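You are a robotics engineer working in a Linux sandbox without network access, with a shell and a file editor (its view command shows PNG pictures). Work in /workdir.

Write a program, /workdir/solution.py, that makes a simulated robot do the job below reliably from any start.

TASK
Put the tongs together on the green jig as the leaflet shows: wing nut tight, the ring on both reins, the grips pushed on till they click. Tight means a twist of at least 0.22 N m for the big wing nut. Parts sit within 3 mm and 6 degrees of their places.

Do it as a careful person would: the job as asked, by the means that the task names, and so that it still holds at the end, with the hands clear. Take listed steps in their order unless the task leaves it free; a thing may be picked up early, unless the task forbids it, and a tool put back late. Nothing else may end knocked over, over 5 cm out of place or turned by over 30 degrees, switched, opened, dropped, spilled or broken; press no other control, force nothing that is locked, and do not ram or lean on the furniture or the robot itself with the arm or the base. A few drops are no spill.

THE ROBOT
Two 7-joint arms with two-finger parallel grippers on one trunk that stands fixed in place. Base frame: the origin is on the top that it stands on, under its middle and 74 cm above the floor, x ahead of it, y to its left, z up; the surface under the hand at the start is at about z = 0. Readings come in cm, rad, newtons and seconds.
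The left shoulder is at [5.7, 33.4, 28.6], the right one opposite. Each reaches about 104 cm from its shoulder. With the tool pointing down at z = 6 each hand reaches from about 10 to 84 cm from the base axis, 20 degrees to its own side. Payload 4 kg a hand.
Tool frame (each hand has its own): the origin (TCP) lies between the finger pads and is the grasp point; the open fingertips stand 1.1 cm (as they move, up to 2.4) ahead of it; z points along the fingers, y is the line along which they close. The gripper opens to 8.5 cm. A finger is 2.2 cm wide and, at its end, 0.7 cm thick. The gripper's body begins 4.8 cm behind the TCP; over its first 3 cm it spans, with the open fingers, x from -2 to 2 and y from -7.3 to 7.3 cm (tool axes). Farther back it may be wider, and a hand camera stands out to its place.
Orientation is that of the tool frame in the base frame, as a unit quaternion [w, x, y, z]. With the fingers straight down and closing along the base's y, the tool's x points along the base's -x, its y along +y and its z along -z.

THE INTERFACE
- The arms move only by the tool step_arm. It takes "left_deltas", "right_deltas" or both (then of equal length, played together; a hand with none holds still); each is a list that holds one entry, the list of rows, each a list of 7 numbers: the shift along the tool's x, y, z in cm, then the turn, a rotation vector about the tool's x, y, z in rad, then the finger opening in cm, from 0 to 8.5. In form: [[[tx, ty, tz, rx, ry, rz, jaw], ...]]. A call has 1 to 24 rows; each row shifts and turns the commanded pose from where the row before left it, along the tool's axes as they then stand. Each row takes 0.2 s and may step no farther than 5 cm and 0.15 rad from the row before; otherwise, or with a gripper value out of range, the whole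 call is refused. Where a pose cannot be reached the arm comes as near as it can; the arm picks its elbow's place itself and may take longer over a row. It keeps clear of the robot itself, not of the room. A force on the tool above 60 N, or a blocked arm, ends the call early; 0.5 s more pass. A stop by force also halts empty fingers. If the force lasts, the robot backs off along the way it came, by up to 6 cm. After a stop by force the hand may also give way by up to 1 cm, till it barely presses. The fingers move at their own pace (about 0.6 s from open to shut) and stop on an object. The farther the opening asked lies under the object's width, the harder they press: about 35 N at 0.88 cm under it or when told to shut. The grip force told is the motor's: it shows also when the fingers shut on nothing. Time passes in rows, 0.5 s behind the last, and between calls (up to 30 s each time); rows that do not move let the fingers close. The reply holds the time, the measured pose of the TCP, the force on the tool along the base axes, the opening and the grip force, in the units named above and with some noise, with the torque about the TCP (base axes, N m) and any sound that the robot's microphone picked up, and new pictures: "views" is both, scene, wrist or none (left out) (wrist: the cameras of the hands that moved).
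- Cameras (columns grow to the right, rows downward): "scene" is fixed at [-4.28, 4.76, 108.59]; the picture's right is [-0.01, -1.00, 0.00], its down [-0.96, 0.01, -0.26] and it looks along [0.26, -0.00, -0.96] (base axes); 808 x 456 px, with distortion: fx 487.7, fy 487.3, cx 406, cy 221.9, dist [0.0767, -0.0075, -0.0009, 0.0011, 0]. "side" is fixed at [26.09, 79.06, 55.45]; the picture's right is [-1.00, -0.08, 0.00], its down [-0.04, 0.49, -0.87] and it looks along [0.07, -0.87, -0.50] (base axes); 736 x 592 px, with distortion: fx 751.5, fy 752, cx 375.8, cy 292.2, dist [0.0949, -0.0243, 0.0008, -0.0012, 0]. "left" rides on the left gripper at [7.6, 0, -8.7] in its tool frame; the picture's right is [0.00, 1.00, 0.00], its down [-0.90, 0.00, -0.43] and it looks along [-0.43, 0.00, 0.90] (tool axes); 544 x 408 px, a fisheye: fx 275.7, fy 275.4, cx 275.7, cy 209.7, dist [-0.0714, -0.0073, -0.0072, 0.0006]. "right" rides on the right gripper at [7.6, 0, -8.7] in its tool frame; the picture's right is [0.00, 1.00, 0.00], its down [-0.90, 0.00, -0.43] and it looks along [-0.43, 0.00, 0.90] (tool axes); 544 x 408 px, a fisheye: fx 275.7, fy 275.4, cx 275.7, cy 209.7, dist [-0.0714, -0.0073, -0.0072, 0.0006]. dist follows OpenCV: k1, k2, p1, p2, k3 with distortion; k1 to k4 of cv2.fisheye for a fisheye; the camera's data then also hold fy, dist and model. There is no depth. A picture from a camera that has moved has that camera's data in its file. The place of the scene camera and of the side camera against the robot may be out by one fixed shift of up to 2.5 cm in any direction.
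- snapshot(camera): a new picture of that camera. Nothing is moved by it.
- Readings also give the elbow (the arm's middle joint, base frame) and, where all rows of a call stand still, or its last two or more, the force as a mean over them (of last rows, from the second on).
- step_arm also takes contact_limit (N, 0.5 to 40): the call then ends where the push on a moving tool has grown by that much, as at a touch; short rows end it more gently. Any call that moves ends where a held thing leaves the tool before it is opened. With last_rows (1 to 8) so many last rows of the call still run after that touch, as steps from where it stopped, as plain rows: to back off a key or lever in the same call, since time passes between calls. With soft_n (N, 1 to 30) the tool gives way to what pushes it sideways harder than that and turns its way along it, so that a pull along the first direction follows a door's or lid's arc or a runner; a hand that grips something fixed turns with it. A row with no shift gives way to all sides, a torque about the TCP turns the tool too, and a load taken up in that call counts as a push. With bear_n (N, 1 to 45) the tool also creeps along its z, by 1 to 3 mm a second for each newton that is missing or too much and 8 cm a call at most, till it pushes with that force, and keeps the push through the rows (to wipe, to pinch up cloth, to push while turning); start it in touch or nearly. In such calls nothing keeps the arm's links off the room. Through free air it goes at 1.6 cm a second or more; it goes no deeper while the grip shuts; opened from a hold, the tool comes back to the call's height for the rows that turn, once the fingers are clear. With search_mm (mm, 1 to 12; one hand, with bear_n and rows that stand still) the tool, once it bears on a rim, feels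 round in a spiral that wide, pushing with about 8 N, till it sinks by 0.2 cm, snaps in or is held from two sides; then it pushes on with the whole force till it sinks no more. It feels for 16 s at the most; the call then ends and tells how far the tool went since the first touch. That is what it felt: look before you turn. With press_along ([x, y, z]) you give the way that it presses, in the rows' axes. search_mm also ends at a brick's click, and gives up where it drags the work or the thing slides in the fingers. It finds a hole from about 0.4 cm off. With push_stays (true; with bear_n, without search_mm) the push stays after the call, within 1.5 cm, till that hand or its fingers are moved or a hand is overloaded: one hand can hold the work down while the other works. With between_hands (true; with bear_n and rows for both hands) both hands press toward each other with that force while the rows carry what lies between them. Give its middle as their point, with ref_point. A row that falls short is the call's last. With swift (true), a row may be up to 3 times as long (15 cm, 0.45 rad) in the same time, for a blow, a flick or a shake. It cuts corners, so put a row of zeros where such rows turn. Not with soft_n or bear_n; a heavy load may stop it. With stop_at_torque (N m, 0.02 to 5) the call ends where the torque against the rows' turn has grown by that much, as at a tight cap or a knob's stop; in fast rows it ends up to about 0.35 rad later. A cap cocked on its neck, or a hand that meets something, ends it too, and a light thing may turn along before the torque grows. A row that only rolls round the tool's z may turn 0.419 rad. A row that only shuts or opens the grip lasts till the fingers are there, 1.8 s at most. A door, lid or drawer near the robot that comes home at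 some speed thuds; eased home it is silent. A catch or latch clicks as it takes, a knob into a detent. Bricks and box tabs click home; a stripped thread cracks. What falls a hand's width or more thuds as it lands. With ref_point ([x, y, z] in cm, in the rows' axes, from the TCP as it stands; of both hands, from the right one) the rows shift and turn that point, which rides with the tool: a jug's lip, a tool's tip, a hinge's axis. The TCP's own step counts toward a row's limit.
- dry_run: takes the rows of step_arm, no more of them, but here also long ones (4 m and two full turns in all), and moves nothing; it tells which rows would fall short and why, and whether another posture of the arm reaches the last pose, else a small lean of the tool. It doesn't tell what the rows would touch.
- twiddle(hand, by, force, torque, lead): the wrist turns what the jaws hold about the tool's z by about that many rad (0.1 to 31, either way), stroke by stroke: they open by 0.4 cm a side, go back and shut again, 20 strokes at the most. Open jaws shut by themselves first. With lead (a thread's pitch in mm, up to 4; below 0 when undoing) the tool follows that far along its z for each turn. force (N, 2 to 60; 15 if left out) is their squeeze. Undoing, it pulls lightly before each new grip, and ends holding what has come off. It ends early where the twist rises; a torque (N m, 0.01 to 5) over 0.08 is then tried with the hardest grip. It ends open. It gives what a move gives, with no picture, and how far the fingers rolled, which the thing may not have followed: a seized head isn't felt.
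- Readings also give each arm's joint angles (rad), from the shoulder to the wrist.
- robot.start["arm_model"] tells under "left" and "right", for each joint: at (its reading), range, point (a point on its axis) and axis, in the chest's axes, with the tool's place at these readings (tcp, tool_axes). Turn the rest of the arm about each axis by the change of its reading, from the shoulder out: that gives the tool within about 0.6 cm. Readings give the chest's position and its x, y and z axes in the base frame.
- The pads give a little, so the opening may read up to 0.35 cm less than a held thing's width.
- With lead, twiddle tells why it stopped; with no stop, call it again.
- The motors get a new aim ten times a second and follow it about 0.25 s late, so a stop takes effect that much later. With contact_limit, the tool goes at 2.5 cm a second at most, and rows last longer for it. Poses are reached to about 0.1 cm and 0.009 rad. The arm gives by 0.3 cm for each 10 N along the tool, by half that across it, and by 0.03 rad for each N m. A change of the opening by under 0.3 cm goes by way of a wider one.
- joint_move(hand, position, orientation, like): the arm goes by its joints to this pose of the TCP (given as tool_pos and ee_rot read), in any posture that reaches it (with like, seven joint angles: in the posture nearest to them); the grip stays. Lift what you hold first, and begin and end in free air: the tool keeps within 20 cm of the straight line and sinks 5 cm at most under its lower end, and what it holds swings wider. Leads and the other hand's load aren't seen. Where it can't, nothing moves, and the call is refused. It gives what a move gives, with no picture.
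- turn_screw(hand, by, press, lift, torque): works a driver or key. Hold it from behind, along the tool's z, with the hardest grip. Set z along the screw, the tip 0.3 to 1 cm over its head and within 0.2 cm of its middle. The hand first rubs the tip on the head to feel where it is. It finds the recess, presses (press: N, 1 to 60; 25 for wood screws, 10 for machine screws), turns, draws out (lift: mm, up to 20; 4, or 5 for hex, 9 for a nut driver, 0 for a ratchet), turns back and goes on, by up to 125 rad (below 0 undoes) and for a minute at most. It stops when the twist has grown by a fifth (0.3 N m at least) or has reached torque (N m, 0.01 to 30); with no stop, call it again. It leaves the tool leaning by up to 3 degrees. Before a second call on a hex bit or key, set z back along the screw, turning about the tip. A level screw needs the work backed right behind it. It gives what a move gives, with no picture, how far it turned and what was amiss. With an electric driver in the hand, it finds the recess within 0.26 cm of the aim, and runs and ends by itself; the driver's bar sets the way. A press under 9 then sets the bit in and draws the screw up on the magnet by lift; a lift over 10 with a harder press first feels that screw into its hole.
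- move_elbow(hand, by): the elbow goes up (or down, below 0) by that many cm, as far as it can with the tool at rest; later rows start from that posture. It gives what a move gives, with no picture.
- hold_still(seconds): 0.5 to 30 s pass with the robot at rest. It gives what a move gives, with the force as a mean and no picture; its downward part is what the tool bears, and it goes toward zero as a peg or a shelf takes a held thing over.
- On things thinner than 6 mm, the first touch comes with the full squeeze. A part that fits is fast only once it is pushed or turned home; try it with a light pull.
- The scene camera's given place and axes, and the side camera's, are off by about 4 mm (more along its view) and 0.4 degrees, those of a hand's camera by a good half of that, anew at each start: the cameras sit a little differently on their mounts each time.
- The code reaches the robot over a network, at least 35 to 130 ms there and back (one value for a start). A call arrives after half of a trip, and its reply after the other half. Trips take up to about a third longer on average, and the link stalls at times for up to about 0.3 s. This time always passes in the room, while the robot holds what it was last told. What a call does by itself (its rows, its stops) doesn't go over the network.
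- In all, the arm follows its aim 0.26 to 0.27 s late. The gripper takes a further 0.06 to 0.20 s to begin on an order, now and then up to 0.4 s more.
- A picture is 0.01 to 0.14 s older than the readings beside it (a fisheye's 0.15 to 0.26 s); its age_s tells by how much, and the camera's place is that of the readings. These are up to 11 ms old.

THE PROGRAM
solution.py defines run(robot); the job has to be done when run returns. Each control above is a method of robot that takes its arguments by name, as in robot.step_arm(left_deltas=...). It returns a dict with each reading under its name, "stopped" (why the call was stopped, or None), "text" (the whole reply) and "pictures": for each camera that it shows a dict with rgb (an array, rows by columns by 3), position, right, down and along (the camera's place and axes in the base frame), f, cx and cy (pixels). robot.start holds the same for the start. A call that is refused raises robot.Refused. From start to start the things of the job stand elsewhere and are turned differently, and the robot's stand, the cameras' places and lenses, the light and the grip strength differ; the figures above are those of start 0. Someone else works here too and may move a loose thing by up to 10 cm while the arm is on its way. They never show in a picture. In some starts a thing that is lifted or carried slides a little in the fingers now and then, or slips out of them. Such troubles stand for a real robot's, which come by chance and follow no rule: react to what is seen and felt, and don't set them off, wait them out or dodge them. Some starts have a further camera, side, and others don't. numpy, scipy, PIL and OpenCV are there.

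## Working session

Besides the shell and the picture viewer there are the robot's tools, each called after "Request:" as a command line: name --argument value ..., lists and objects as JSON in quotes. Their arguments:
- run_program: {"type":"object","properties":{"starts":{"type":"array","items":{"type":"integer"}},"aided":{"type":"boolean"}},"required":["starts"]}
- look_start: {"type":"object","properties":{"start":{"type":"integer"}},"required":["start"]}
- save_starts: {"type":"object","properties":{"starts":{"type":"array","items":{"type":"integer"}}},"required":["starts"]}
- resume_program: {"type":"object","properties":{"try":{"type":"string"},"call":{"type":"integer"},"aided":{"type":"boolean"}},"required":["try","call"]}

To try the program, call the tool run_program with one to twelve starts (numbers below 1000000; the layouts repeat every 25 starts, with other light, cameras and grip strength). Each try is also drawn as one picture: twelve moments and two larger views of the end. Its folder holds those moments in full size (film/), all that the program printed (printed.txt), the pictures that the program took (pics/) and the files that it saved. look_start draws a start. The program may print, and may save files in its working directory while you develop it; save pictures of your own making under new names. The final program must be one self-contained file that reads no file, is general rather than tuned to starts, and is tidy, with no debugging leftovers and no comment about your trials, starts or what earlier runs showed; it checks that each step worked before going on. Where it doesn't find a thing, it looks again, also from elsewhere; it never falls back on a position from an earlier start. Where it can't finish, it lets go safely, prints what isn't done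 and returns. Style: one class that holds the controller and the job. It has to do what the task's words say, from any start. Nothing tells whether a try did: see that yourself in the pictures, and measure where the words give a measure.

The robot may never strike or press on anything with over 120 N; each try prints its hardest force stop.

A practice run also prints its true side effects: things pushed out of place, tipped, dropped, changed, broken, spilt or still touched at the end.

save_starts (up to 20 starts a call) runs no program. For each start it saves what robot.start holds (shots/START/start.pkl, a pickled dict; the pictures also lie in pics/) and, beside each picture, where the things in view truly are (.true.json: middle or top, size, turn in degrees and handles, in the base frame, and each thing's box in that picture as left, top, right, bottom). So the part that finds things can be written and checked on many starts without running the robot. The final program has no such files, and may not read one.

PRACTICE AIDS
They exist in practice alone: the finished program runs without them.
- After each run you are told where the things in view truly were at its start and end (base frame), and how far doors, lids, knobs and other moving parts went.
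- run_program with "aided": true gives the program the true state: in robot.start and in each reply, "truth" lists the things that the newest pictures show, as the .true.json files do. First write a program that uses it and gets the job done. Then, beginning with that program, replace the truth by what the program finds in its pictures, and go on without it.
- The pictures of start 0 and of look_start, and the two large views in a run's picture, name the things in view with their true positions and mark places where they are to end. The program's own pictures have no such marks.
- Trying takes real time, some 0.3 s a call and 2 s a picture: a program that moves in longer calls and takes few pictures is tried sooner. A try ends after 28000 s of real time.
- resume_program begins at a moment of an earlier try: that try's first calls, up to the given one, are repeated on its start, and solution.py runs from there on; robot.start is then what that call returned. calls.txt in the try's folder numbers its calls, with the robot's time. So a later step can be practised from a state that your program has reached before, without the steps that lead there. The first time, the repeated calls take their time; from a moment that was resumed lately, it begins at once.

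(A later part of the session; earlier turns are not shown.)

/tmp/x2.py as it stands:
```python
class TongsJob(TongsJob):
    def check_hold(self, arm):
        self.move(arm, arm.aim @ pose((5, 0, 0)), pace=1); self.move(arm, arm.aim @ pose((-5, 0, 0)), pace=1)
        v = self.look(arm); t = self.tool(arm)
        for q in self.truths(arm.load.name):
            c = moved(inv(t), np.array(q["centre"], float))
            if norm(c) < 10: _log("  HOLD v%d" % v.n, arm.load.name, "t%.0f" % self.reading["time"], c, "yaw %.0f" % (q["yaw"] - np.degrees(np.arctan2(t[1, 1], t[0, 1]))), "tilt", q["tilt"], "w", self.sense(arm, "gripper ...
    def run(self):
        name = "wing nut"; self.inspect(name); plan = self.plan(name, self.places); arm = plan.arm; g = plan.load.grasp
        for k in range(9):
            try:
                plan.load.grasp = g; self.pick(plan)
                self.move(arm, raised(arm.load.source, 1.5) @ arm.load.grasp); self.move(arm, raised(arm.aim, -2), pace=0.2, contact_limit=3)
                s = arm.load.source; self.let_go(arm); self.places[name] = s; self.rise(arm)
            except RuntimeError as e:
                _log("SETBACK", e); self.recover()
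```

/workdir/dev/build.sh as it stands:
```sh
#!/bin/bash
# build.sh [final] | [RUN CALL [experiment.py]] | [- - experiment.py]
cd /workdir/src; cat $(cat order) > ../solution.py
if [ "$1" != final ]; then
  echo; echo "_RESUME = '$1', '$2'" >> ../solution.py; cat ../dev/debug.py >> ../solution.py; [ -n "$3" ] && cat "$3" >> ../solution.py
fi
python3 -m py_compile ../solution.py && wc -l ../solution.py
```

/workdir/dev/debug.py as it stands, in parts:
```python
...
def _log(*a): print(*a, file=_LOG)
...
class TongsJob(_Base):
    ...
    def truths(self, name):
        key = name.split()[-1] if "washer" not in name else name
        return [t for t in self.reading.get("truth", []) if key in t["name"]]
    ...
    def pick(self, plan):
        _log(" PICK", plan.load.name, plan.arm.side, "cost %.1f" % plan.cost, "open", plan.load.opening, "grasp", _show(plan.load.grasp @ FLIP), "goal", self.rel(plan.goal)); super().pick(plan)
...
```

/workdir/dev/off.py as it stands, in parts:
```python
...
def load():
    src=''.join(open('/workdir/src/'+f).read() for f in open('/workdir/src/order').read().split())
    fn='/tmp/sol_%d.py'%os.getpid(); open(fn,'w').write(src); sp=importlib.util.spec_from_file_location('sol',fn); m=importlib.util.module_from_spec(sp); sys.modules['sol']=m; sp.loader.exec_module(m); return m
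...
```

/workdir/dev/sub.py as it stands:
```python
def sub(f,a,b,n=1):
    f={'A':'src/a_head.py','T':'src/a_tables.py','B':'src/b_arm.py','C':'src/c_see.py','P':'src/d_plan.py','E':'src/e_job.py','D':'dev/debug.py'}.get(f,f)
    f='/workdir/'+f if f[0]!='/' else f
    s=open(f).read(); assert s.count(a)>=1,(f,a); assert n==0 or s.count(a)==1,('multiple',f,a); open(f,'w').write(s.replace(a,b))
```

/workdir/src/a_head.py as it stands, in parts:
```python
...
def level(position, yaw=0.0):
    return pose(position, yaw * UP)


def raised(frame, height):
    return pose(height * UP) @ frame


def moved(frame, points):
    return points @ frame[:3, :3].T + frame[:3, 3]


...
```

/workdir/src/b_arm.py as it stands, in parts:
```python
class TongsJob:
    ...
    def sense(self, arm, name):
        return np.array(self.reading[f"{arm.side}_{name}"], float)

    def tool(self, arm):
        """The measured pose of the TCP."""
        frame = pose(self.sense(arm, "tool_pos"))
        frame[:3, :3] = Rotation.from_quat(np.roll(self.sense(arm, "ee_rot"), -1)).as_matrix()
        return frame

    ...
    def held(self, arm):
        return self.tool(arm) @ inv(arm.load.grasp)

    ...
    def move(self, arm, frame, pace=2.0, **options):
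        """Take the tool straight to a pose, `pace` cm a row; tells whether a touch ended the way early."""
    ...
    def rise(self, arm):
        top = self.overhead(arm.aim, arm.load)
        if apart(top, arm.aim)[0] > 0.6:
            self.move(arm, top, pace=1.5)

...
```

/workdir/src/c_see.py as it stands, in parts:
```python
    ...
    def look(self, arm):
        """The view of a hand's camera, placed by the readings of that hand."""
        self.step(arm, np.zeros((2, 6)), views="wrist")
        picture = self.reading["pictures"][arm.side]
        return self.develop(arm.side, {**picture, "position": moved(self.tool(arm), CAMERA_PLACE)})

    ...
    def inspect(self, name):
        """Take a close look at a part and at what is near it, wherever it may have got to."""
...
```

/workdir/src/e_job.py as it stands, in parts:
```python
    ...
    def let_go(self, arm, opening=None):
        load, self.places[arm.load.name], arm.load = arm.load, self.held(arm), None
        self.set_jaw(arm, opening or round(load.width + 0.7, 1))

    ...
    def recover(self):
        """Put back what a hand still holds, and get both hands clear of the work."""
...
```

Request:
resume_program --try "026_start1" --call 28 --aided true

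```text
start 1: the program crashed; ended at 197 s after 42 calls; force stops 0; side effects: none; picture: runs/028_start1/film.png
truly, at the start (base frame, cm): pivot bolt middle [40.5, 17.0, 2.2], turned 108.0 degrees; grooved tong half middle [18.6, -9.3, 2.6], turned -119.0 degrees; brass washer middle [36.8, 31.2, 2.3], turned -112.0 degrees; grooved tong half middle [23.9, -7.6, 2.6], turned 124.0 degrees; steel washer middle [34.5, 25.6, 2.3], turned -112.0 degrees; rein ring middle [49.2, 9.3, 1.0], turned -179.0 degrees; big wing nut middle [36.5, -20.7, 1.1], turned 66.0 degrees; wooden grip middle [27.4, -47.6, 1.1], turned -78.0 degrees; wooden grip middle [39.6, -38.2, 1.1], turned -103.0 degrees; leaflet middle [67.2, -13.1, 13.3], turned -93.0 degrees; peg board middle [35.6, 28.4, 1.4], turned -112.0 degrees; tong rest middle [20.8, -6.9, 1.1], turned -72.0 degrees
truly, at the end (base frame, cm): pivot bolt middle [40.5, 17.0, 2.2], turned 108.0 degrees; grooved tong half middle [18.6, -9.3, 2.6], turned -119.0 degrees; brass washer middle [36.8, 31.2, 2.3], turned -112.0 degrees; grooved tong half middle [23.9, -7.6, 2.6], turned 124.0 degrees; steel washer middle [34.5, 25.6, 2.3], turned -112.0 degrees; rein ring middle [49.2, 9.3, 1.0], turned -179.0 degrees; big wing nut middle [36.5, -20.7, 1.1], turned 67.0 degrees; wooden grip middle [27.4, -47.6, 1.1], turned -78.0 degrees; wooden grip middle [39.6, -38.2, 1.1], turned -103.0 degrees; tong rest middle [20.8, -6.9, 1.1], turned -72.0 degrees; leaflet middle [67.2, -13.1, 13.3], turned -93.0 degrees; peg board middle [35.6, 28.4, 1.4], turned -112.0 degrees
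arm, [np.r_[moved(pose(turn=-turn * row / count), shift), turn] / count
           ~~~~~~~~~^^^^^^^^^^^^^^^^^^^^^^^^^^^^^^^^^^^^^^^^^^^^^^^^^^^^^^^^^^^^^^^^^^^^^^^^
                           for row in range(count)], **options)
                           ^^^^^^^^^^^^^^^^^^^^^^^^^^^^^^^^^^^^
  File "solution.py", line 529, in step
    return self.order(arm, "step_arm", bool(set(options) - {"views"}), **{arm.side + "_deltas": [rows]}, **options)
           ~~~~~~~~~~^^^^^^^^^^^^^^^^^^^^^^^^^^^^^^^^^^^^^^^^^^^^^^^^^^^^^^^^^^^^^^^^^^^^^^^^^^^^^^^^^^^^^^^^^^^^^^
  File "solution.py", line 1184, in order
    try: return super().order(arm, control, yielding, **a)
                ~~~~~~~~~~~~~^^^^^^^^^^^^^^^^^^^^^^^^^^^^^
  File "solution.py", line 519, in order
    raise RuntimeError(f"the {name} has left the fingers")
RuntimeError: the wing nut has left the fingers

During handling of the above exception, another exception occurred:

Traceback (most recent call last):
  File "solution.py", line 1241, in run
    try: job.run()
         ~~~~~~~^^
  File "solution.py", line 1261, in run
    _log("SETBACK", e); self.recover()
                        ~~~~~~~~~~~~^^
  File "solution.py", line 1130, in recover
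    self.inspect(name)
    ~~~~~~~~~~~~^^^^^^
  File "solution.py", line 809, in inspect
    self.travel(arm, tool)
    ~~~~~~~~~~~^^^^^^^^^^^
  File "solution.py", line 597, in travel
    self.order(arm, "joint_move", hand=arm.side, position=arm.aim[:3, 3].tolist(),
    ~~~~~~~~~~^^^^^^^^^^^^^^^^^^^^^^^^^^^^^^^^^^^^^^^^^^^^^^^^^^^^^^^^^^^^^^^^^^^^
  File "solution.py", line 1184, in order
    try: return super().order(arm, control, yielding, **a)
                ~~~~~~~~~~~~~^^^^^^^^^^^^^^^^^^^^^^^^^^^^^
  File "solution.py", line 521, in order
    raise RuntimeError(f"the {arm.side} hand did not get where it was sent ({stopped})")
RuntimeError: the right hand did not get where it was sent (stopped (right hand): the held thing left the tool; the commanded pose is now the measured one)
```

```bash
cd /workdir; grep -E "HOLD|PICK|SETB|step2 .* g[1-9]|held" runs/028_start1/log.txt | cut -c1-170; dev/build.sh 026_start2 28 /tmp/x2.py
```

```text
 PICK wing nut right cost 0.4 open 3.2 grasp [-0.00 0.00 2.54|0.0 0.0 180.0] goal [-0.00 0.00 7.20|0.0 0.0 180.0]
   #37 r step2  [19.73 -2.94 2.58|0.1 0.1 -23.4] e [ 0.02 -0.07  0.04] F [0.  0.1 0.8] Tz -0.03 w 1.78 g44  
   #38 r step3  [19.76 -2.85 3.97|0.1 0.2 -23.4] e [ 0.11 -0.1  -0.07] F [ 0.9  0.1 -0.8] Tz -0.01 w 1.78 g44 held [19.69 -2.86 1.39|-0.1 -0.1 156.8] 
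   #39 r step6  [19.72 -2.89 12.56|-0.1 0.1 -23.3] e [ 0.07 -0.06 -0.02] F [-0.1  0.7 -0.3] Tz 0.02 w 1.78 g44 held [19.65 -2.91 9.98|0.2 0.0 156.9] 
   #40 r step6  [15.11 -1.05 12.57|-0.1 0.1 -23.3] e [-0.06 -0.05 -0.01] F [-0.6  0.7 -0.2] Tz 0.0 w 1.78 g44 held [15.03 -1.07 9.99|0.2 0.0 156.9] 
   #41 r step6  [19.66 -2.90 12.49|-0.1 0.1 -23.3] e [ 0.06 -0.   -0.09] F [ 0.6 -0.4 -0.4] Tz -0.01 w 1.78 g44 held [19.59 -2.92 9.91|0.2 0.0 156.9] 
   #42 r step2  [19.65 -2.90 12.47|-0.1 0.1 -23.3] e [ 0.06  0.01 -0.11] F [ 0.6 -0.4  0.2] Tz -0.02 w 1.78 g44 held [19.58 -2.92 9.89|0.2 0.0 156.9] 
  HOLD v3 wing nut t150 [-0.07  0.05  1.47] yaw 89 tilt 1 w 1.78
   #43 r step5  [19.54 -2.89 3.94|0.1 0.1 -23.4] e [ 0.05  0.19 -0.14] F [-1.  -0.6 -0.7] Tz 0.02 w 1.78 g44 held [19.47 -2.91 1.36|0.0 0.0 156.8] 
   #44 r step10 cont=3 [19.80 -3.06 2.58|0.2 0.0 -23.4] e [-0.12 -0.07  0.5 ] F [0.  0.7 0.9] Tz 0.01 w 1.78 g44 held [19.73 -3.07 -0.00|-0.1 0.1 156.8] the force on the 
 PICK wing nut right cost 0.4 open 3.2 grasp [-0.00 0.00 2.54|0.0 0.0 180.0] goal [-0.00 0.00 7.20|0.0 0.0 180.0]
   #52 r step2  [19.71 -2.90 2.59|0.1 -0.1 -22.9] e [0.04 0.02 0.05] F [0.1 0.4 0.3] Tz -0.01 w 1.78 g43  
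   #53 r step3  [19.78 -3.02 4.12|0.1 -0.1 -22.9] e [-0.08 -0.05  0.08] F [ 0.1 -0.1 -0.3] Tz 0.0 w 1.78 g44 held [19.81 -3.06 1.53|0.0 0.0 156.9] 
   #54 r step6  [19.86 -2.92 12.42|0.1 0.1 -22.9] e [ 0.02 -0.13 -0.17] F [ 0.8 -1.  -0.4] Tz -0.02 w 1.78 g44 held [19.88 -2.96 9.83|0.0 -0.2 156.9] 
   #55 r step6  [15.08 -0.88 12.64|0.1 -0.1 -22.9] e [0.1  0.06 0.05] F [0.6 0.4 0.6] Tz 0.01 w 1.78 g44 held [15.11 -0.92 10.05|0.0 0.0 156.9] 
   #56 r step5  [19.74 -2.94 12.62|0.1 0.1 -22.9] e [-0.   -0.01  0.03] F [-0.2  0.2  0.5] Tz -0.02 w 1.78 g44 held [19.76 -2.98 10.03|0.0 -0.2 156.9] 
   #57 r step2  [19.71 -2.94 12.60|0.1 -0.1 -22.9] e [-0.    0.02  0.01] F [0.2 0.1 0.3] Tz 0.01 w 1.78 g44 held [19.74 -2.98 10.01|0.0 0.0 156.9] 
  HOLD v5 wing nut t175 [-0.12  0.01  1.5 ] yaw 90 tilt 1 w 1.78
   #58 r step5  [19.74 -2.79 4.07|0.0 0.0 -22.9] e [ 0.11 -0.03 -0.02] F [0.8 0.7 0.2] Tz -0.03 w 1.78 g44 held [19.76 -2.83 1.48|0.1 -0.1 156.9] 
   #59 r step10 cont=3 [19.70 -2.81 2.59|0.1 -0.1 -22.9] e [0.09 0.01 0.5 ] F [ 1.3 -1.1  0.6] Tz -0.01 w 1.78 g44 held [19.73 -2.85 0.00|0.0 0.0 156.9] the force on the 
 PICK wing nut right cost 0.4 open 3.2 grasp [-0.00 0.00 2.54|0.0 0.0 180.0] goal [-0.00 0.00 7.20|0.0 0.0 180.0]
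   #67 r step2  [19.65 -2.92 2.47|0.1 -0.1 -23.4] e [-0.06  0.09 -0.07] F [-0.7 -0.1  0.2] Tz 0.01 w 1.77 g44  
   #68 r step3  [19.74 -2.86 4.12|0.1 -0.1 -23.4] e [-0.    0.    0.08] F [ 0.3 -0.3 -0.9] Tz -0.01 w 1.77 g44 held [19.83 -2.80 1.65|0.0 0.0 156.7] 
SETBACK the wing nut has left the fingers
   #70 r join  [19.82 -2.93 12.48|0.1 -0.1 -23.4] e [-0.09  0.07  0.1 ] F [-0.5 -0.1 -0.2] Tz 0.01 w 0.5 g0  the held thing left the tool; the commanded pose is now the m
    _log(" PICK", plan.load.name, plan.arm.side, "cost %.1f" % plan.cost, "open", plan.load.opening, "grasp", _show(plan.load.grasp @ FLIP), "goal", self.rel(plan.goal));
    _log("SETBACK", e); self.recover()
RuntimeError: the right hand did not get where it was sent (stopped (right hand): the held thing left the tool; the commanded pose is now the measured one)

1261 ../solution.py
```

Request:
resume_program --try "026_start2" --call 28 --aided true

```text
start 2: the program ran to its end; ended at 356 s after 138 calls; force stops 0; side effects: none; picture: runs/029_start2/film.png
truly, at the start (base frame, cm): pivot bolt middle [37.2, 20.6, 2.2], turned 15.0 degrees; grooved tong half middle [16.8, 6.5, 2.6], turned -155.0 degrees; brass washer middle [35.1, 33.2, 2.3], turned -116.0 degrees; grooved tong half middle [22.1, 4.7, 2.6], turned 87.0 degrees; steel washer middle [32.5, 27.8, 2.3], turned -116.0 degrees; rein ring middle [37.7, 13.6, 1.0], turned -170.0 degrees; big wing nut middle [34.9, -22.1, 1.1], turned -93.0 degrees; wooden grip middle [17.1, -38.4, 1.1], turned -60.0 degrees; wooden grip middle [40.1, -34.1, 1.1], turned -76.0 degrees; peg board middle [33.8, 30.5, 1.4], turned -116.0 degrees; leaflet middle [62.0, -1.1, 13.3], turned -98.0 degrees; tong rest middle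 [20.0, 7.2, 1.1], turned -109.0 degrees
truly, at the end (base frame, cm): pivot bolt middle [37.2, 20.6, 2.2], turned 15.0 degrees; grooved tong half middle [16.8, 6.5, 2.6], turned -155.0 degrees; brass washer middle [35.1, 33.2, 2.3], turned -116.0 degrees; grooved tong half middle [22.1, 4.7, 2.6], turned 87.0 degrees; steel washer middle [32.5, 27.8, 2.3], turned -116.0 degrees; rein ring middle [37.7, 13.6, 1.0], turned -170.0 degrees; big wing nut middle [35.3, -22.3, 1.1], turned -93.0 degrees; wooden grip middle [17.1, -38.4, 1.1], turned -60.0 degrees; wooden grip middle [40.1, -34.1, 1.1], turned -76.0 degrees; peg board middle [33.8, 30.5, 1.4], turned -116.0 degrees; leaflet middle [62.0, -1.1, 13.3], turned -98.0 degrees; tong rest middle [20.0, 7.2, 1.1], turned -109.0 degrees
```

```bash
cd /workdir; grep -E "HOLD|PICK|SETB|step3 .*held" runs/029_start2/log.txt | cut -c1-170
```

```text
 PICK wing nut right cost 0.3 open 3.2 grasp [0.00 0.00 2.54|0.0 0.0 180.0] goal [0.00 -0.00 7.20|0.0 0.0 180.0]
   #38 r step3  [26.06 0.40 4.01|-0.0 0.2 -3.0] e [-0.04 -0.01 -0.03] F [-0.1 -0.4  0.3] Tz -0.02 w 1.76 g33 held [25.99 0.39 1.50|-0.1 -0.1 176.9] 
  HOLD v3 wing nut t147 [-0.01 -0.01  1.4 ] yaw -90 tilt 1 w 1.76
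 PICK wing nut right cost 0.3 open 3.2 grasp [0.00 0.00 2.54|0.0 0.0 180.0] goal [0.00 -0.00 7.20|0.0 0.0 180.0]
   #53 r step3  [26.12 0.47 4.08|-0.1 0.1 -3.0] e [0.01 0.   0.04] F [ 0.6  0.3 -0.2] Tz -0.01 w 1.81 g33 held [26.11 0.44 1.60|0.0 0.0 177.0] 
  HOLD v5 wing nut t172 [-0.03  0.04  1.37] yaw -90 tilt 0 w 1.81
 PICK wing nut right cost 0.3 open 3.2 grasp [0.00 0.00 2.54|0.0 0.0 180.0] goal [0.00 -0.00 7.20|0.0 0.0 180.0]
   #68 r step3  [26.09 0.50 4.05|-0.1 0.1 -3.0] e [ 0.01 -0.01  0.01] F [-0.2 -0.3 -0.1] Tz 0.01 w 1.76 g33 held [26.10 0.48 1.52|-0.2 -0.0 176.8] 
  HOLD v7 wing nut t197 [-0.12 -0.02  1.42] yaw -90 tilt 0 w 1.76
 PICK wing nut right cost 0.3 open 3.2 grasp [0.00 0.00 2.54|0.0 0.0 180.0] goal [0.00 -0.00 7.20|0.0 0.0 180.0]
   #83 r step3  [25.95 0.56 4.14|-0.2 -0.0 -2.4] e [-0.03  0.09  0.1 ] F [-0.4 -0.1  0.6] Tz 0.03 w 1.75 g33 held [26.01 0.64 1.64|-0.1 0.1 177.5] 
  HOLD v9 wing nut t223 [-0.11  0.02  1.44] yaw -91 tilt 1 w 1.75
 PICK wing nut right cost 0.3 open 3.2 grasp [0.00 0.00 2.54|0.0 0.0 180.0] goal [0.00 -0.00 7.20|0.0 0.0 180.0]
   #98 r step3  [26.06 0.46 4.02|-0.1 0.1 -2.4] e [-0.08  0.01 -0.02] F [0.1 0.2 0.2] Tz 0.01 w 1.77 g33 held [26.05 0.48 1.51|-0.1 -0.1 177.6] 
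  HOLD v11 wing nut t248 [-0.08  0.01  1.38] yaw -91 tilt 1 w 1.77
 PICK wing nut right cost 0.3 open 3.2 grasp [0.00 0.00 2.54|0.0 0.0 180.0] goal [0.00 -0.00 7.20|0.0 0.0 180.0]
   #113 r step3  [26.11 0.56 4.08|-0.2 -0.0 -2.0] e [ 0.   -0.02  0.04] F [-0.5  0.2  0.4] Tz 0.0 w 1.73 g32 held [26.10 0.49 1.51|0.0 0.0 177.8] 
  HOLD v13 wing nut t273 [-0.11 -0.04  1.44] yaw -91 tilt 0 w 1.73
 PICK wing nut right cost 0.3 open 3.2 grasp [0.00 0.00 2.54|0.0 0.0 180.0] goal [0.00 -0.00 7.20|0.0 0.0 180.0]
   #128 r step3  [26.26 0.62 4.06|-0.1 0.1 -2.4] e [-0.01 -0.08  0.02] F [-0.1 -0.6  0.3] Tz 0.01 w 1.79 g33 held [26.25 0.52 1.52|0.3 -0.2 177.7] 
  HOLD v15 wing nut t298 [-0.08 -0.    1.4 ] yaw -91 tilt 0 w 1.79
 PICK wing nut right cost 0.3 open 3.2 grasp [0.00 0.00 2.54|0.0 0.0 180.0] goal [0.00 -0.00 7.20|0.0 0.0 180.0]
   #143 r step3  [26.19 0.77 4.04|0.1 -0.1 -2.4] e [-0.05 -0.02  0.  ] F [-0.1 -0.3  0.6] Tz -0.02 w 1.8 g33 held [26.16 0.86 1.58|0.0 0.0 177.7] 
  HOLD v17 wing nut t323 [-0.09 -0.04  1.35] yaw -90 tilt 1 w 1.8
 PICK wing nut right cost 0.3 open 3.2 grasp [0.00 0.00 2.54|0.0 0.0 180.0] goal [0.00 -0.00 7.20|0.0 0.0 180.0]
   #158 r step3  [26.24 0.72 4.01|0.1 -0.1 -2.4] e [-0.04  0.01 -0.03] F [ 0.2 -0.1 -1.3] Tz 0.02 w 1.78 g32 held [26.27 0.73 1.48|-0.1 -0.1 177.7] 
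  HOLD v19 wing nut t348 [-0.09  0.04  1.37] yaw -90 tilt 1 w 1.78
```

```bash
cd /workdir; PYTHONPATH=dev python3 - <<'E'
from sub import sub
sub('B','''            name, self.places[arm.load.name], arm.load = arm.load.name, level(self.held(arm)[:3, 3] * (1, 1, 0)), None
''','''            name = arm.load.name
            self.let_go(arm)
            self.places[name] = level(self.places[name][:3, 3] * (1, 1, 0))
''')
E
cat > /tmp/x3.py <<'E'
class TongsJob(TongsJob):
    soft = False
    def set_jaw(self, arm, opening):
        super().set_jaw(arm, 1.25 if self.soft and 0.5 < opening < 0.6 else opening)
    def check_hold(self, arm):
        v = self.look(arm); t = self.tool(arm)
        for q in self.truths(arm.load.name):
            c = moved(inv(t), np.array(q["centre"], float))
            if norm(c) < 10: _log("  HOLD v%d" % v.n, arm.load.name, "t%.0f" % self.reading["time"], c, "yaw %.0f" % (q["yaw"] - np.degrees(np.arctan2(t[1, 1], t[0, 1]))), "tilt", q["tilt"], "w", self.sense(arm, "gripper_width"), self.sense(arm, "grip_force"))
    def run(self):
      for name, self.soft in (("wing nut", True), ("bolt", False)):
        plan = None
        for k in range(12):
            try:
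                if not plan: self.inspect(name); plan = self.plan(name, self.places); arm = plan.arm; g = plan.load.grasp
                plan.load.grasp = g; self.pick(plan)
                self.move(arm, raised(arm.load.source, 1.5) @ arm.load.grasp); self.move(arm, raised(arm.aim, -2), pace=0.2, contact_limit=3)
                s = arm.load.source; self.let_go(arm); self.places[name] = s; self.rise(arm)
            except RuntimeError as e:
                _log("SETBACK", e); plan = None; self.recover()
E
dev/build.sh 026_start1 28 /tmp/x3.py
```

```text
1267 ../solution.py
```

Request:
resume_program --try "026_start1" --call 28 --aided true

```text
start 1: the program crashed; ended at 1289 s after 370 calls; force stops 0; side effects: none; picture: runs/030_start1/film.png
truly, at the start (base frame, cm): pivot bolt middle [40.5, 17.0, 2.2], turned 108.0 degrees; grooved tong half middle [18.6, -9.3, 2.6], turned -119.0 degrees; brass washer middle [36.8, 31.2, 2.3], turned -112.0 degrees; grooved tong half middle [23.9, -7.6, 2.6], turned 124.0 degrees; steel washer middle [34.5, 25.6, 2.3], turned -112.0 degrees; rein ring middle [49.2, 9.3, 1.0], turned -179.0 degrees; big wing nut middle [36.5, -20.7, 1.1], turned 66.0 degrees; wooden grip middle [27.4, -47.6, 1.1], turned -78.0 degrees; wooden grip middle [39.6, -38.2, 1.1], turned -103.0 degrees; leaflet middle [67.2, -13.1, 13.3], turned -93.0 degrees; peg board middle [35.6, 28.4, 1.4], turned -112.0 degrees; tong rest middle [20.8, -6.9, 1.1], turned -72.0 degrees
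truly, at the end (base frame, cm): pivot bolt middle [35.9, 18.9, 0.7], turned 61.0 degrees; grooved tong half middle [18.6, -9.3, 2.6], turned -119.0 degrees; brass washer middle [36.8, 31.2, 2.3], turned -112.0 degrees; grooved tong half middle [23.9, -7.6, 2.6], turned 124.0 degrees; steel washer middle [34.5, 25.6, 2.3], turned -112.0 degrees; rein ring middle [49.2, 9.3, 1.0], turned -179.0 degrees; big wing nut middle [34.0, -19.1, 0.7], turned 40.0 degrees; wooden grip middle [27.4, -47.6, 1.1], turned -78.0 degrees; wooden grip middle [39.6, -38.2, 1.1], turned -103.0 degrees; peg board middle [35.6, 28.4, 1.4], turned -112.0 degrees; tong rest middle [20.8, -6.9, 1.1], turned -72.0 degrees
Traceback (most recent call last):
  File "solution.py", line 1243, in run
    try: job.run()
         ~~~~~~~^^
  File "solution.py", line 1262, in run
    if not plan: self.inspect(name); plan = self.plan(name, self.places); arm = plan.arm; g = plan.load.grasp
                                                                                ^^^^^^^^
AttributeError: 'NoneType' object has no attribute 'arm'
```

```bash
cd /workdir; grep -E "HOLD|SETB|left the" runs/030_start1/log.txt | cut -c1-170; grep -B4 -A12 SETB runs/030_start1/log.txt | cut -c1-200 | head -120
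```

```text
  HOLD v3 wing nut t146 [ 0.04 -0.    1.45] yaw 90 tilt 0 w 1.77 25.1
  HOLD v5 wing nut t169 [-0.05 -0.04  1.49] yaw 90 tilt 0 w 1.77 25.4
   #65 r step6  [19.49 -2.96 12.33|0.3 0.2 -23.1] e [ 0.03  0.08 -0.18] F [0.4 0.8 1.2] Tz 0.01 w 1.2 g0 held [19.44 -2.90 9.82|-0.4 -0.3 157.2] the held thing left the t
SETBACK the right hand did not get where it was sent (stopped in row 6 (right hand): the held thing left the tool; the commanded pose is now the measured one)
  HOLD v7 wing nut t197 [ 0.51 -2.18  3.39] yaw 63 tilt 118 w 1.24 0.0
SETBACK the wing nut is nowhere to be seen
SETBACK the wing nut is nowhere to be seen
SETBACK the wing nut is nowhere to be seen
SETBACK the wing nut is nowhere to be seen
SETBACK the wing nut is nowhere to be seen
SETBACK the wing nut is nowhere to be seen
SETBACK the wing nut is nowhere to be seen
SETBACK the wing nut is nowhere to be seen
SETBACK the wing nut is nowhere to be seen
  HOLD v109 bolt t1213 [-0.02 -0.02  2.38] yaw 1 tilt 0 w 0.94 43.8
  HOLD v111 bolt t1234 [0.07 0.04 2.49] yaw -1 tilt 0 w 0.96 43.9
  HOLD v113 bolt t1255 [0.14 0.03 2.4 ] yaw -1 tilt 0 w 0.96 43.8
SETBACK the bolt has left the fingers
   #62 r step9 cont=5 [19.62 -3.04 2.51|-0.2 -0.0 -23.2] e [-0.05 -0.05 -0.03] F [0.  0.2 0.5] Tz -0.02 w 3.19 g0  
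   #63 r step2  [19.62 -3.03 2.51|-0.2 -0.0 -23.2] e [-0.04 -0.05 -0.03] F [-0.6 -0.5  0.2] Tz 0.01 w 1.77 g26  
   #64 r step3  [19.65 -3.07 4.06|-0.2 -0.0 -23.2] e [-0.08 -0.08  0.02] F [-1.  -0.2 -0.7] Tz -0.02 w 1.77 g25 held [19.61 -3.03 1.55|0.0 0.0 157.1] 
   #65 r step6  [19.49 -2.96 12.33|0.3 0.2 -23.1] e [ 0.03  0.08 -0.18] F [0.4 0.8 1.2] Tz 0.01 w 1.2 g0 held [19.44 -2.90 9.82|-0.4 -0.3 157.2] the held thing left the tool; the commanded pose is now
SETBACK the right hand did not get where it was sent (stopped in row 6 (right hand): the held thing left the tool; the commanded pose is now the measured one)
   #66 r join  [19.67 -3.00 12.49|-0.3 -0.1 -23.1] e [ 0.03 -0.05 -0.02] F [ 0.1  0.  -0.8] Tz -0.03 w 1.24 g0 held [19.62 -2.97 9.98|0.2 0.0 157.2] 
   #67 r step18 cont=6 [19.56 -3.07 4.07|-0.3 -0.1 -23.1] e [-0.04  0.06  0.06] F [-0.7  0.7  0.7] Tz 0.03 w 1.24 g0 held [19.51 -3.04 1.56|0.2 0.0 157.2] 
   #68 r step2  [19.56 -3.06 4.08|-0.3 -0.1 -23.1] e [-0.03  0.06  0.07] F [ 0.3 -0.3 -0.5] Tz 0.03 w 1.24 g0 held [19.51 -3.03 1.57|0.2 0.0 157.2] 
  HOLD v7 wing nut t197 [ 0.51 -2.18  3.39] yaw 63 tilt 118 w 1.24 0.0
   #69 r step10 cont=3 [19.57 -2.97 3.95|-0.3 0.1 -23.1] e [0.06 0.05 1.84] F [-0.6  0.5  1.2] Tz 0.02 w 1.24 g0 held [19.52 -2.94 1.44|0.2 -0.1 157.2] the force on the tool changed by as much as was 
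   #70 r step2  [19.67 -2.98 3.92|-0.3 0.1 -23.1] e [-0.01 -0.1  -0.03] F [-0.1 -0.2  0.2] Tz -0.02 w 2.52 g0  
   #71 r step6  [19.52 -2.89 12.33|-0.2 0.1 -23.1] e [ 0.08  0.05 -0.06] F [ 0.1  0.2 -0.5] Tz 0.02 w 2.52 g0  
   #72 r join  [19.59 -2.98 12.34|0.2 0.1 90.0] e [ 0.01 -0.02 -0.04] F [-0.3  0.7 -0.1] Tz 0.02 w 2.52 g0  
   #73 r step2  [19.59 -2.98 12.33|0.2 0.1 90.0] e [ 0.01 -0.02 -0.05] F [-0.9  0.6  0.7] Tz -0.02 w 8.48 g0  
   #74 r step2  [19.59 -2.98 12.33|0.2 0.1 90.0] e [ 0.01 -0.02 -0.05] F [0.2 0.4 1. ] Tz 0.02 w 8.48 g0  
  fit v8 wing nut [19.69 -4.85 0.00|0.0 0.0 161.6] d [-0.83 1.67 0.00|0.0 0.0 4.5] q0.08 s0.12 c-0.03 seen0.84 T[18.14 -5.48  0.7 ] y130 t118
  spot v8 wing nut r2 [17.68 -4.80 0.00|0.0 0.0 143.4] q0.15 seen0.83 T[18.14 -5.48  0.7 ] y130 t118
--
   #98 r join  [41.99 -4.45 30.02|-0.2 -0.0 -90.1] e [0.   0.05 0.02] F [-0.3 -0.2  0.8] Tz -0.03 w 8.48 g0  
   #99 l join  [-34.95 6.46 30.03|0.0 0.0 -90.1] e [ 0.03 -0.03  0.03] F [-0.8  0.3 -0.6] Tz 0.01 w 8.5 g0  
   #100 l step2  [-34.97 6.45 30.04|-0.0 0.1 -90.1] e [ 0.02 -0.01  0.04] F [ 0.4 -0.8  0.1] Tz -0.03 w 8.5 g0  
  spot v18 wing nut  [9.10 18.89 0.00|0.0 0.0 147.9] q0.42 seen0.56 T[18.14 -5.48  0.7 ] y130 t118
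SETBACK the wing nut is nowhere to be seen
   #101 l join  [-43.97 -4.56 29.95|0.1 0.2 -89.8] e [ 0.02  0.01 -0.05] F [-0.3  0.7 -1. ] Tz -0.02 w 8.5 g0  
   #102 r join  [19.55 -2.97 12.35|0.1 0.0 90.1] e [ 0.02  0.02 -0.03] F [-0.1  0.4 -0.4] Tz 0.03 w 8.48 g0  
   #103 r step2  [19.56 -2.96 12.36|0.1 0.0 90.0] e [ 0.03  0.01 -0.02] F [-0.5 -1.   0.4] Tz -0.02 w 8.48 g0  
   #104 r step2  [19.56 -2.97 12.36|0.1 0.0 90.0] e [ 0.02  0.01 -0.02] F [-0.1  0.  -0.2] Tz -0.01 w 8.48 g0  
  fit v19 wing nut [19.68 -4.74 0.00|0.0 0.0 160.9] d [-0.78 1.57 0.00|0.0 0.0 3.8] q0.05 s0.11 c-0.08 seen0.84 T[18.14 -5.48  0.7 ] y130 t118
  spot v19 wing nut r2 [17.66 -4.88 0.00|0.0 0.0 150.6] q0.17 seen0.83 T[18.14 -5.48  0.7 ] y130 t118
  spot v19 wing nut r13 [18.63 -6.41 0.00|0.0 0.0 120.8] q0.17 seen0.84 T[18.14 -5.48  0.7 ] y130 t118
   #105 r join  [19.55 -2.97 12.37|0.0 0.0 -179.9] e [ 0.02  0.02 -0.01] F [ 0.1  0.8 -0.6] Tz 0.02 w 8.48 g0  
   #106 r step2  [19.56 -2.97 12.37|0.0 0.0 -179.9] e [ 0.02  0.01 -0.01] F [ 0.2  0.  -0.4] Tz 0.01 w 8.48 g0  
   #107 r step2  [19.56 -2.97 12.37|0.0 0.0 -179.9] e [ 0.02  0.01 -0.01] F [ 0.  -0.3  0. ] Tz -0.02 w 8.48 g0  
  fit v20 wing nut [18.58 -4.10 0.00|0.0 0.0 142.0] d [0.48 1.41 0.00|0.0 0.0 -15.1] q0.08 s0.12 c-0.00 seen0.83 T[18.14 -5.48  0.7 ] y130 t118
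  spot v20 wing nut r2 [18.31 -5.36 0.00|0.0 0.0 131.4] q0.31 seen0.83 T[18.14 -5.48  0.7 ] y130 t118
--
   #128 r join  [42.02 -4.47 30.02|-0.1 0.3 -89.8] e [-0.02  0.02  0.02] F [ 0.4 -0.2 -0.3] Tz 0.01 w 8.48 g0  
   #129 l join  [-34.99 6.44 30.00|-0.2 -0.0 -90.0] e [0.01 0.01 0.  ] F [ 0.1 -0.3  0. ] Tz 0.02 w 8.5 g0  
   #130 l step2  [-34.99 6.44 29.99|-0.1 0.0 -89.9] e [ 0.01  0.01 -0.01] F [0.6 0.1 0.2] Tz 0.01 w 8.5 g0  
  spot v29 wing nut  [-8.32 19.08 0.00|0.0 0.0 172.9] q0.29 seen0.77 T[18.14 -5.48  0.7 ] y130 t118
SETBACK the wing nut is nowhere to be seen
   #131 l join  [-43.90 -4.58 30.01|0.0 0.0 -90.1] e [ 0.   -0.06  0.01] F [-0.2 -0.1  0.2] Tz 0.04 w 8.5 g0  
   #132 r join  [19.58 -2.97 12.39|0.2 0.1 90.0] e [ 0.02 -0.01  0.01] F [-1.1  0.1  0.1] Tz 0.02 w 8.48 g0  
   #133 r step2  [19.60 -2.96 12.41|0.2 0.1 89.9] e [ 0.03 -0.03  0.03] F [ 0.3  0.4 -0.4] Tz -0.01 w 8.48 g0  
   #134 r step2  [19.60 -2.96 12.40|0.2 0.1 89.9] e [ 0.03 -0.03  0.02] F [-0.4 -0.3 -0.1] Tz -0.01 w 8.48 g0  
  fit v30 wing nut [19.59 -4.60 0.00|0.0 0.0 147.9] d [-0.64 1.47 0.00|0.0 0.0 -9.2] q0.05 s0.09 c-0.03 seen0.84 T[18.14 -5.48  0.7 ] y130 t118
  spot v30 wing nut r2 [17.63 -4.96 0.00|0.0 0.0 139.5] q0.16 seen0.83 T[18.14 -5.48  0.7 ] y130 t118
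  spot v30 wing nut r13 [17.28 -4.52 0.00|0.0 0.0 144.8] q0.15 seen0.82 T[18.14 -5.48  0.7 ] y130 t118
   #135 r join  [19.56 -2.96 12.35|-0.2 -0.1 179.9] e [ 0.03  0.01 -0.03] F [-0.2  0.2  0.1] Tz 0.01 w 8.48 g0  
   #136 r step2  [19.56 -2.96 12.36|-0.2 -0.1 179.9] e [ 0.03  0.01 -0.02] F [0.  0.5 1. ] Tz 0.0 w 8.48 g0  
   #137 r step2  [19.56 -2.96 12.36|-0.2 -0.1 179.9] e [ 0.03  0.01 -0.02] F [0.8 0.  0.7] Tz 0.01 w 8.48 g0  
  fit v31 wing nut [18.61 -4.19 0.00|0.0 0.0 144.4] d [0.42 1.48 0.00|0.0 0.0 -12.7] q0.09 s0.13 c-0.01 seen0.83 T[18.14 -5.48  0.7 ] y130 t118
  spot v31 wing nut r2 [18.29 -5.45 0.00|0.0 0.0 130.4] q0.30 seen0.83 T[18.14 -5.48  0.7 ] y130 t118
--
   #158 r join  [42.03 -4.43 29.98|0.0 0.3 -89.8] e [ 0.02  0.01 -0.02] F [ 0.1 -0.8 -0.4] Tz 0.01 w 8.48 g0  
   #159 l join  [-34.95 6.45 29.96|0.3 0.2 -89.7] e [ 0.02 -0.03 -0.04] F [-0.5 -0.1  0.6] Tz 0.03 w 8.5 g0  
   #160 l step2  [-34.96 6.44 29.98|0.3 0.3 -89.7] e [ 0.01 -0.02 -0.02] F [ 0.1 -0.6 -0.1] Tz 0.02 w 8.5 g0  
  spot v40 wing nut  [-8.28 19.14 0.00|0.0 0.0 170.6] q0.30 seen0.78 T[18.14 -5.48  0.7 ] y130 t118
SETBACK the wing nut is nowhere to be seen
   #161 l join  [-43.94 -4.57 29.95|0.1 0.1 -89.9] e [ 0.01 -0.02 -0.05] F [ 0.2 -0.2 -0.2] Tz 0.01 w 8.5 g0  
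   #162 r join  [19.56 -2.94 12.40|-0.2 0.0 90.1] e [0.05 0.01 0.02] F [-0.5  0.5  0.6] Tz 0.04 w 8.48 g0  
   #163 r step2  [19.56 -2.94 12.40|-0.1 0.0 90.1] e [0.05 0.01 0.02] F [ 0.6 -0.5  0. ] Tz 0.01 w 8.48 g0  
   #164 r step2  [19.56 -2.94 12.40|-0.1 0.0 90.1] e [0.05 0.01 0.02] F [ 0.7 -0.3  0.5] Tz 0.03 w 8.48 g0  
  fit v41 wing nut [19.17 -4.14 0.00|0.0 0.0 168.7] d [-0.07 1.22 0.00|0.0 0.0 11.6] q0.04 s0.12 c-0.13 seen0.82 T[18.14 -5.48  0.7 ] y130 t118
  spot v41 wing nut r2 [17.97 -4.96 0.00|0.0 0.0 140.9] q0.14 seen0.83 T[18.14 -5.48  0.7 ] y130 t118
  spot v41 wing nut r13 [18.66 -6.51 0.00|0.0 0.0 118.0] q0.16 seen0.84 T[18.14 -5.48  0.7 ] y130 t118
   #165 r join  [19.57 -2.98 12.35|0.0 0.0 179.9] e [ 0.01  0.   -0.03] F [ 0.9 -0.1 -0.1] Tz 0.0 w 8.48 g0  
   #166 r step2  [19.57 -2.98 12.35|0.0 0.0 179.9] e [ 0.01  0.   -0.03] F [0.2 0.1 0.6] Tz 0.06 w 8.48 g0  
   #167 r step2  [19.57 -2.98 12.35|0.0 0.0 179.9] e [ 0.01  0.   -0.03] F [ 0.  -0.4  0.5] Tz 0.0 w 8.48 g0  
  fit v42 wing nut [18.60 -4.14 0.00|0.0 0.0 142.1] d [0.45 1.44 0.00|0.0 0.0 -15.0] q0.10 s0.14 c0.01 seen0.83 T[18.14 -5.48  0.7 ] y130 t118
  spot v42 wing nut r2 [18.31 -5.43 0.00|0.0 0.0 131.2] q0.31 seen0.83 T[18.14 -5.48  0.7 ] y130 t118
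--
   #188 r join  [42.07 -4.42 30.03|0.0 0.0 -89.8] e [ 0.03 -0.03  0.03] F [ 0.7 -0.1 -0.1] Tz -0.02 w 8.48 g0  
   #189 l join  [-35.01 6.44 30.00|0.2 0.1 -89.8] e [0.01 0.03 0.  ] F [0.7 0.2 0.9] Tz 0.02 w 8.5 g0  
   #190 l step2  [-35.02 6.43 30.01|0.3 0.1 -89.8] e [0.   0.04 0.01] F [-0.6  0.1  0. ] Tz -0.01 w 8.5 g0  
  spot v51 wing nut  [-8.29 19.06 0.00|0.0 0.0 173.6] q0.28 seen0.77 T[18.14 -5.48  0.7 ] y130 t118
SETBACK the wing nut is nowhere to be seen
   #191 l join  [-43.93 -4.59 29.97|-0.1 0.1 -89.9] e [-0.01 -0.03 -0.03] F [ 0.   0.2 -0.3] Tz -0.01 w 8.5 g0  
   #192 r join  [19.56 -3.02 12.38|0.2 0.1 90.3] e [-0.03  0.01 -0.  ] F [-0.3 -0.3 -0.4] Tz 0.01 w 8.48 g0  
   #193 r step2  [19.57 -3.02 12.39|0.2 0.1 90.2] e [-0.03  0.    0.01] F [ 0.2  0.6 -0.1] Tz 0.0 w 8.48 g0  
   #194 r step2  [19.57 -3.02 12.39|0.2 0.1 90.2] e [-0.03  0.    0.01] F [-0.7  0.4  0.2] Tz 0.02 w 8.48 g0  
  fit v52 wing nut [19.62 -4.72 0.00|0.0 0.0 146.2] d [-0.71 1.58 0.00|0.0 0.0 -10.9] q0.05 s0.08 c-0.03 seen0.83 T[18.14 -5.48  0.7 ] y130 t118
  spot v52 wing nut r2 [17.61 -4.87 0.00|0.0 0.0 148.9] q0.16 seen0.83 T[18.14 -5.48  0.7 ] y130 t118
  spot v52 wing nut r13 [17.05 -4.50 0.00|0.0 0.0 147.5] q0.18 seen0.82 T[18.14 -5.48  0.7 ] y130 t118
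   #195 r join  [19.55 -2.97 12.36|-0.2 -0.2 -179.7] e [ 0.02  0.02 -0.02] F [0.3 0.2 0. ] Tz -0.02 w 8.48 g0  
   #196 r step2  [19.55 -2.98 12.35|-0.2 -0.2 -179.7] e [ 0.01  0.02 -0.03] F [ 0.8 -0.1  0.1] Tz 0.01 w 8.48 g0  
   #197 r step2  [19.55 -2.98 12.35|-0.2 -0.2 -179.7] e [ 0.01  0.02 -0.03] F [-1.  -0.2  0.2] Tz 0.0 w 8.48 g0  
  fit v53 wing nut [18.58 -4.34 0.00|0.0 0.0 141.6] d [0.39 1.63 0.00|0.0 0.0 -15.4] q0.07 s0.14 c-0.08 seen0.83 T[18.14 -5.48  0.7 ] y130 t118
  spot v53 wing nut r2 [18.34 -5.42 0.00|0.0 0.0 130.8] q0.30 seen0.83 T[18.14 -5.48  0.7 ] y130 t118
--
   #218 r join  [42.07 -4.48 29.97|-0.1 0.0 -89.9] e [-0.03 -0.03 -0.03] F [0.4 0.4 0.2] Tz -0.02 w 8.48 g0  
   #219 l join  [-35.01 6.43 29.99|0.1 0.1 -89.8] e [ 0.    0.03 -0.01] F [ 0.4 -0.2 -0.4] Tz 0.0 w 8.5 g0  
   #220 l step2  [-35.03 6.42 30.02|0.1 0.2 -89.7] e [-0.01  0.05  0.02] F [-0.1 -0.3 -0.7] Tz -0.01 w 8.5 g0  
  spot v62 wing nut  [8.92 18.86 0.00|0.0 0.0 152.4] q0.41 seen0.56 T[18.14 -5.48  0.7 ] y130 t118
SETBACK the wing nut is nowhere to be seen
   #221 l join  [-43.97 -4.59 30.01|0.0 0.0 -90.0] e [-0.01  0.01  0.01] F [ 0.1 -0.3  0.4] Tz 0.03 w 8.5 g0  
   #222 r join  [19.58 -3.01 12.39|-0.0 0.2 89.9] e [-0.02 -0.01  0.01] F [-0.4  0.2  0.3] Tz 0.02 w 8.48 g0  
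   #223 r step2  [19.59 -3.00 12.40|-0.0 0.2 89.7] e [-0.01 -0.02  0.02] F [-0.2  0.4  0.3] Tz 0.02 w 8.48 g0  
   #224 r step2  [19.59 -3.00 12.40|-0.0 0.2 89.7] e [-0.01 -0.02  0.02] F [-0.8 -0.7 -0.5] Tz -0.04 w 8.48 g0  
  fit v63 wing nut [19.65 -4.72 0.00|0.0 0.0 159.2] d [-0.74 1.57 0.00|0.0 0.0 2.1] q0.05 s0.11 c-0.10 seen0.84 T[18.14 -5.48  0.7 ] y130 t118
  spot v63 wing nut r2 [17.68 -4.97 0.00|0.0 0.0 137.1] q0.15 seen0.83 T[18.14 -5.48  0.7 ] y130 t118
  spot v63 wing nut r13 [17.08 -4.51 0.00|0.0 0.0 147.6] q0.18 seen0.82 T[18.14 -5.48  0.7 ] y130 t118
   #225 r join  [19.56 -2.96 12.37|-0.0 -0.2 -179.7] e [ 0.03  0.01 -0.01] F [-0.9  0.5  0.5] Tz 0.0 w 8.48 g0  
   #226 r step2  [19.57 -2.96 12.37|-0.0 -0.2 -179.7] e [ 0.03  0.   -0.01] F [-0.9 -0.2  0.3] Tz -0.02 w 8.48 g0  
   #227 r step2  [19.57 -2.96 12.36|-0.0 -0.2 -179.7] e [ 0.03  0.   -0.02] F [ 0.4 -0.7 -0.7] Tz 0.04 w 8.48 g0  
  fit v64 wing nut [18.59 -4.31 0.00|0.0 0.0 140.2] d [0.40 1.60 0.00|0.0 0.0 -16.9] q0.09 s0.15 c-0.05 seen0.83 T[18.14 -5.48  0.7 ] y130 t118
  spot v64 wing nut r2 [18.32 -5.40 0.00|0.0 0.0 131.1] q0.31 seen0.83 T[18.14 -5.48  0.7 ] y130 t118
--
   #248 r join  [42.04 -4.46 29.94|-0.0 0.3 -90.0] e [-0.01  0.   -0.06] F [-0.2 -0.7  0. ] Tz -0.01 w 8.48 g0  
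   #249 l join  [-35.00 6.44 29.96|0.2 0.0 -89.9] e [ 0.01  0.02 -0.04] F [ 0.3 -0.3  0. ] Tz -0.03 w 8.5 g0  
   #250 l step2  [-35.01 6.43 29.98|0.2 0.1 -89.9] e [ 0.    0.03 -0.02] F [0.2 0.  0.1] Tz 0.0 w 8.5 g0  
  spot v73 wing nut  [10.27 18.14 0.00|0.0 0.0 178.3] q0.29 seen0.69 T[18.14 -5.48  0.7 ] y130 t118
SETBACK the wing nut is nowhere to be seen
   #251 l join  [-43.97 -4.64 29.98|0.2 0.2 -90.0] e [-0.06  0.01 -0.02] F [-0.6 -1.   0.6] Tz 0.02 w 8.5 g0  
   #252 r join  [19.57 -2.94 12.37|0.1 0.0 90.0] e [ 0.05  0.   -0.01] F [ 0.  -0.2  0. ] Tz 0.0 w 8.48 g0  
   #253 r step2  [19.59 -2.94 12.39|0.1 0.0 89.9] e [ 0.05 -0.02  0.01] F [-0.5  0.6 -0.4] Tz -0.01 w 8.48 g0  
   #254 r step2  [19.59 -2.94 12.38|0.1 0.0 89.9] e [ 0.05 -0.02 -0.  ] F [ 0.  -0.4  0.2] Tz -0.02 w 8.48 g0  
  fit v74 wing nut [19.18 -4.14 0.00|0.0 0.0 167.1] d [-0.09 1.21 0.00|0.0 0.0 10.0] q0.04 s0.12 c-0.13 seen0.84 T[18.14 -5.48  0.7 ] y130 t118
  spot v74 wing nut r2 [17.99 -4.91 0.00|0.0 0.0 139.7] q0.15 seen0.84 T[18.14 -5.48  0.7 ] y130 t118
  spot v74 wing nut r13 [17.44 -4.81 0.00|0.0 0.0 148.7] q0.17 seen0.83 T[18.14 -5.48  0.7 ] y130 t118
```

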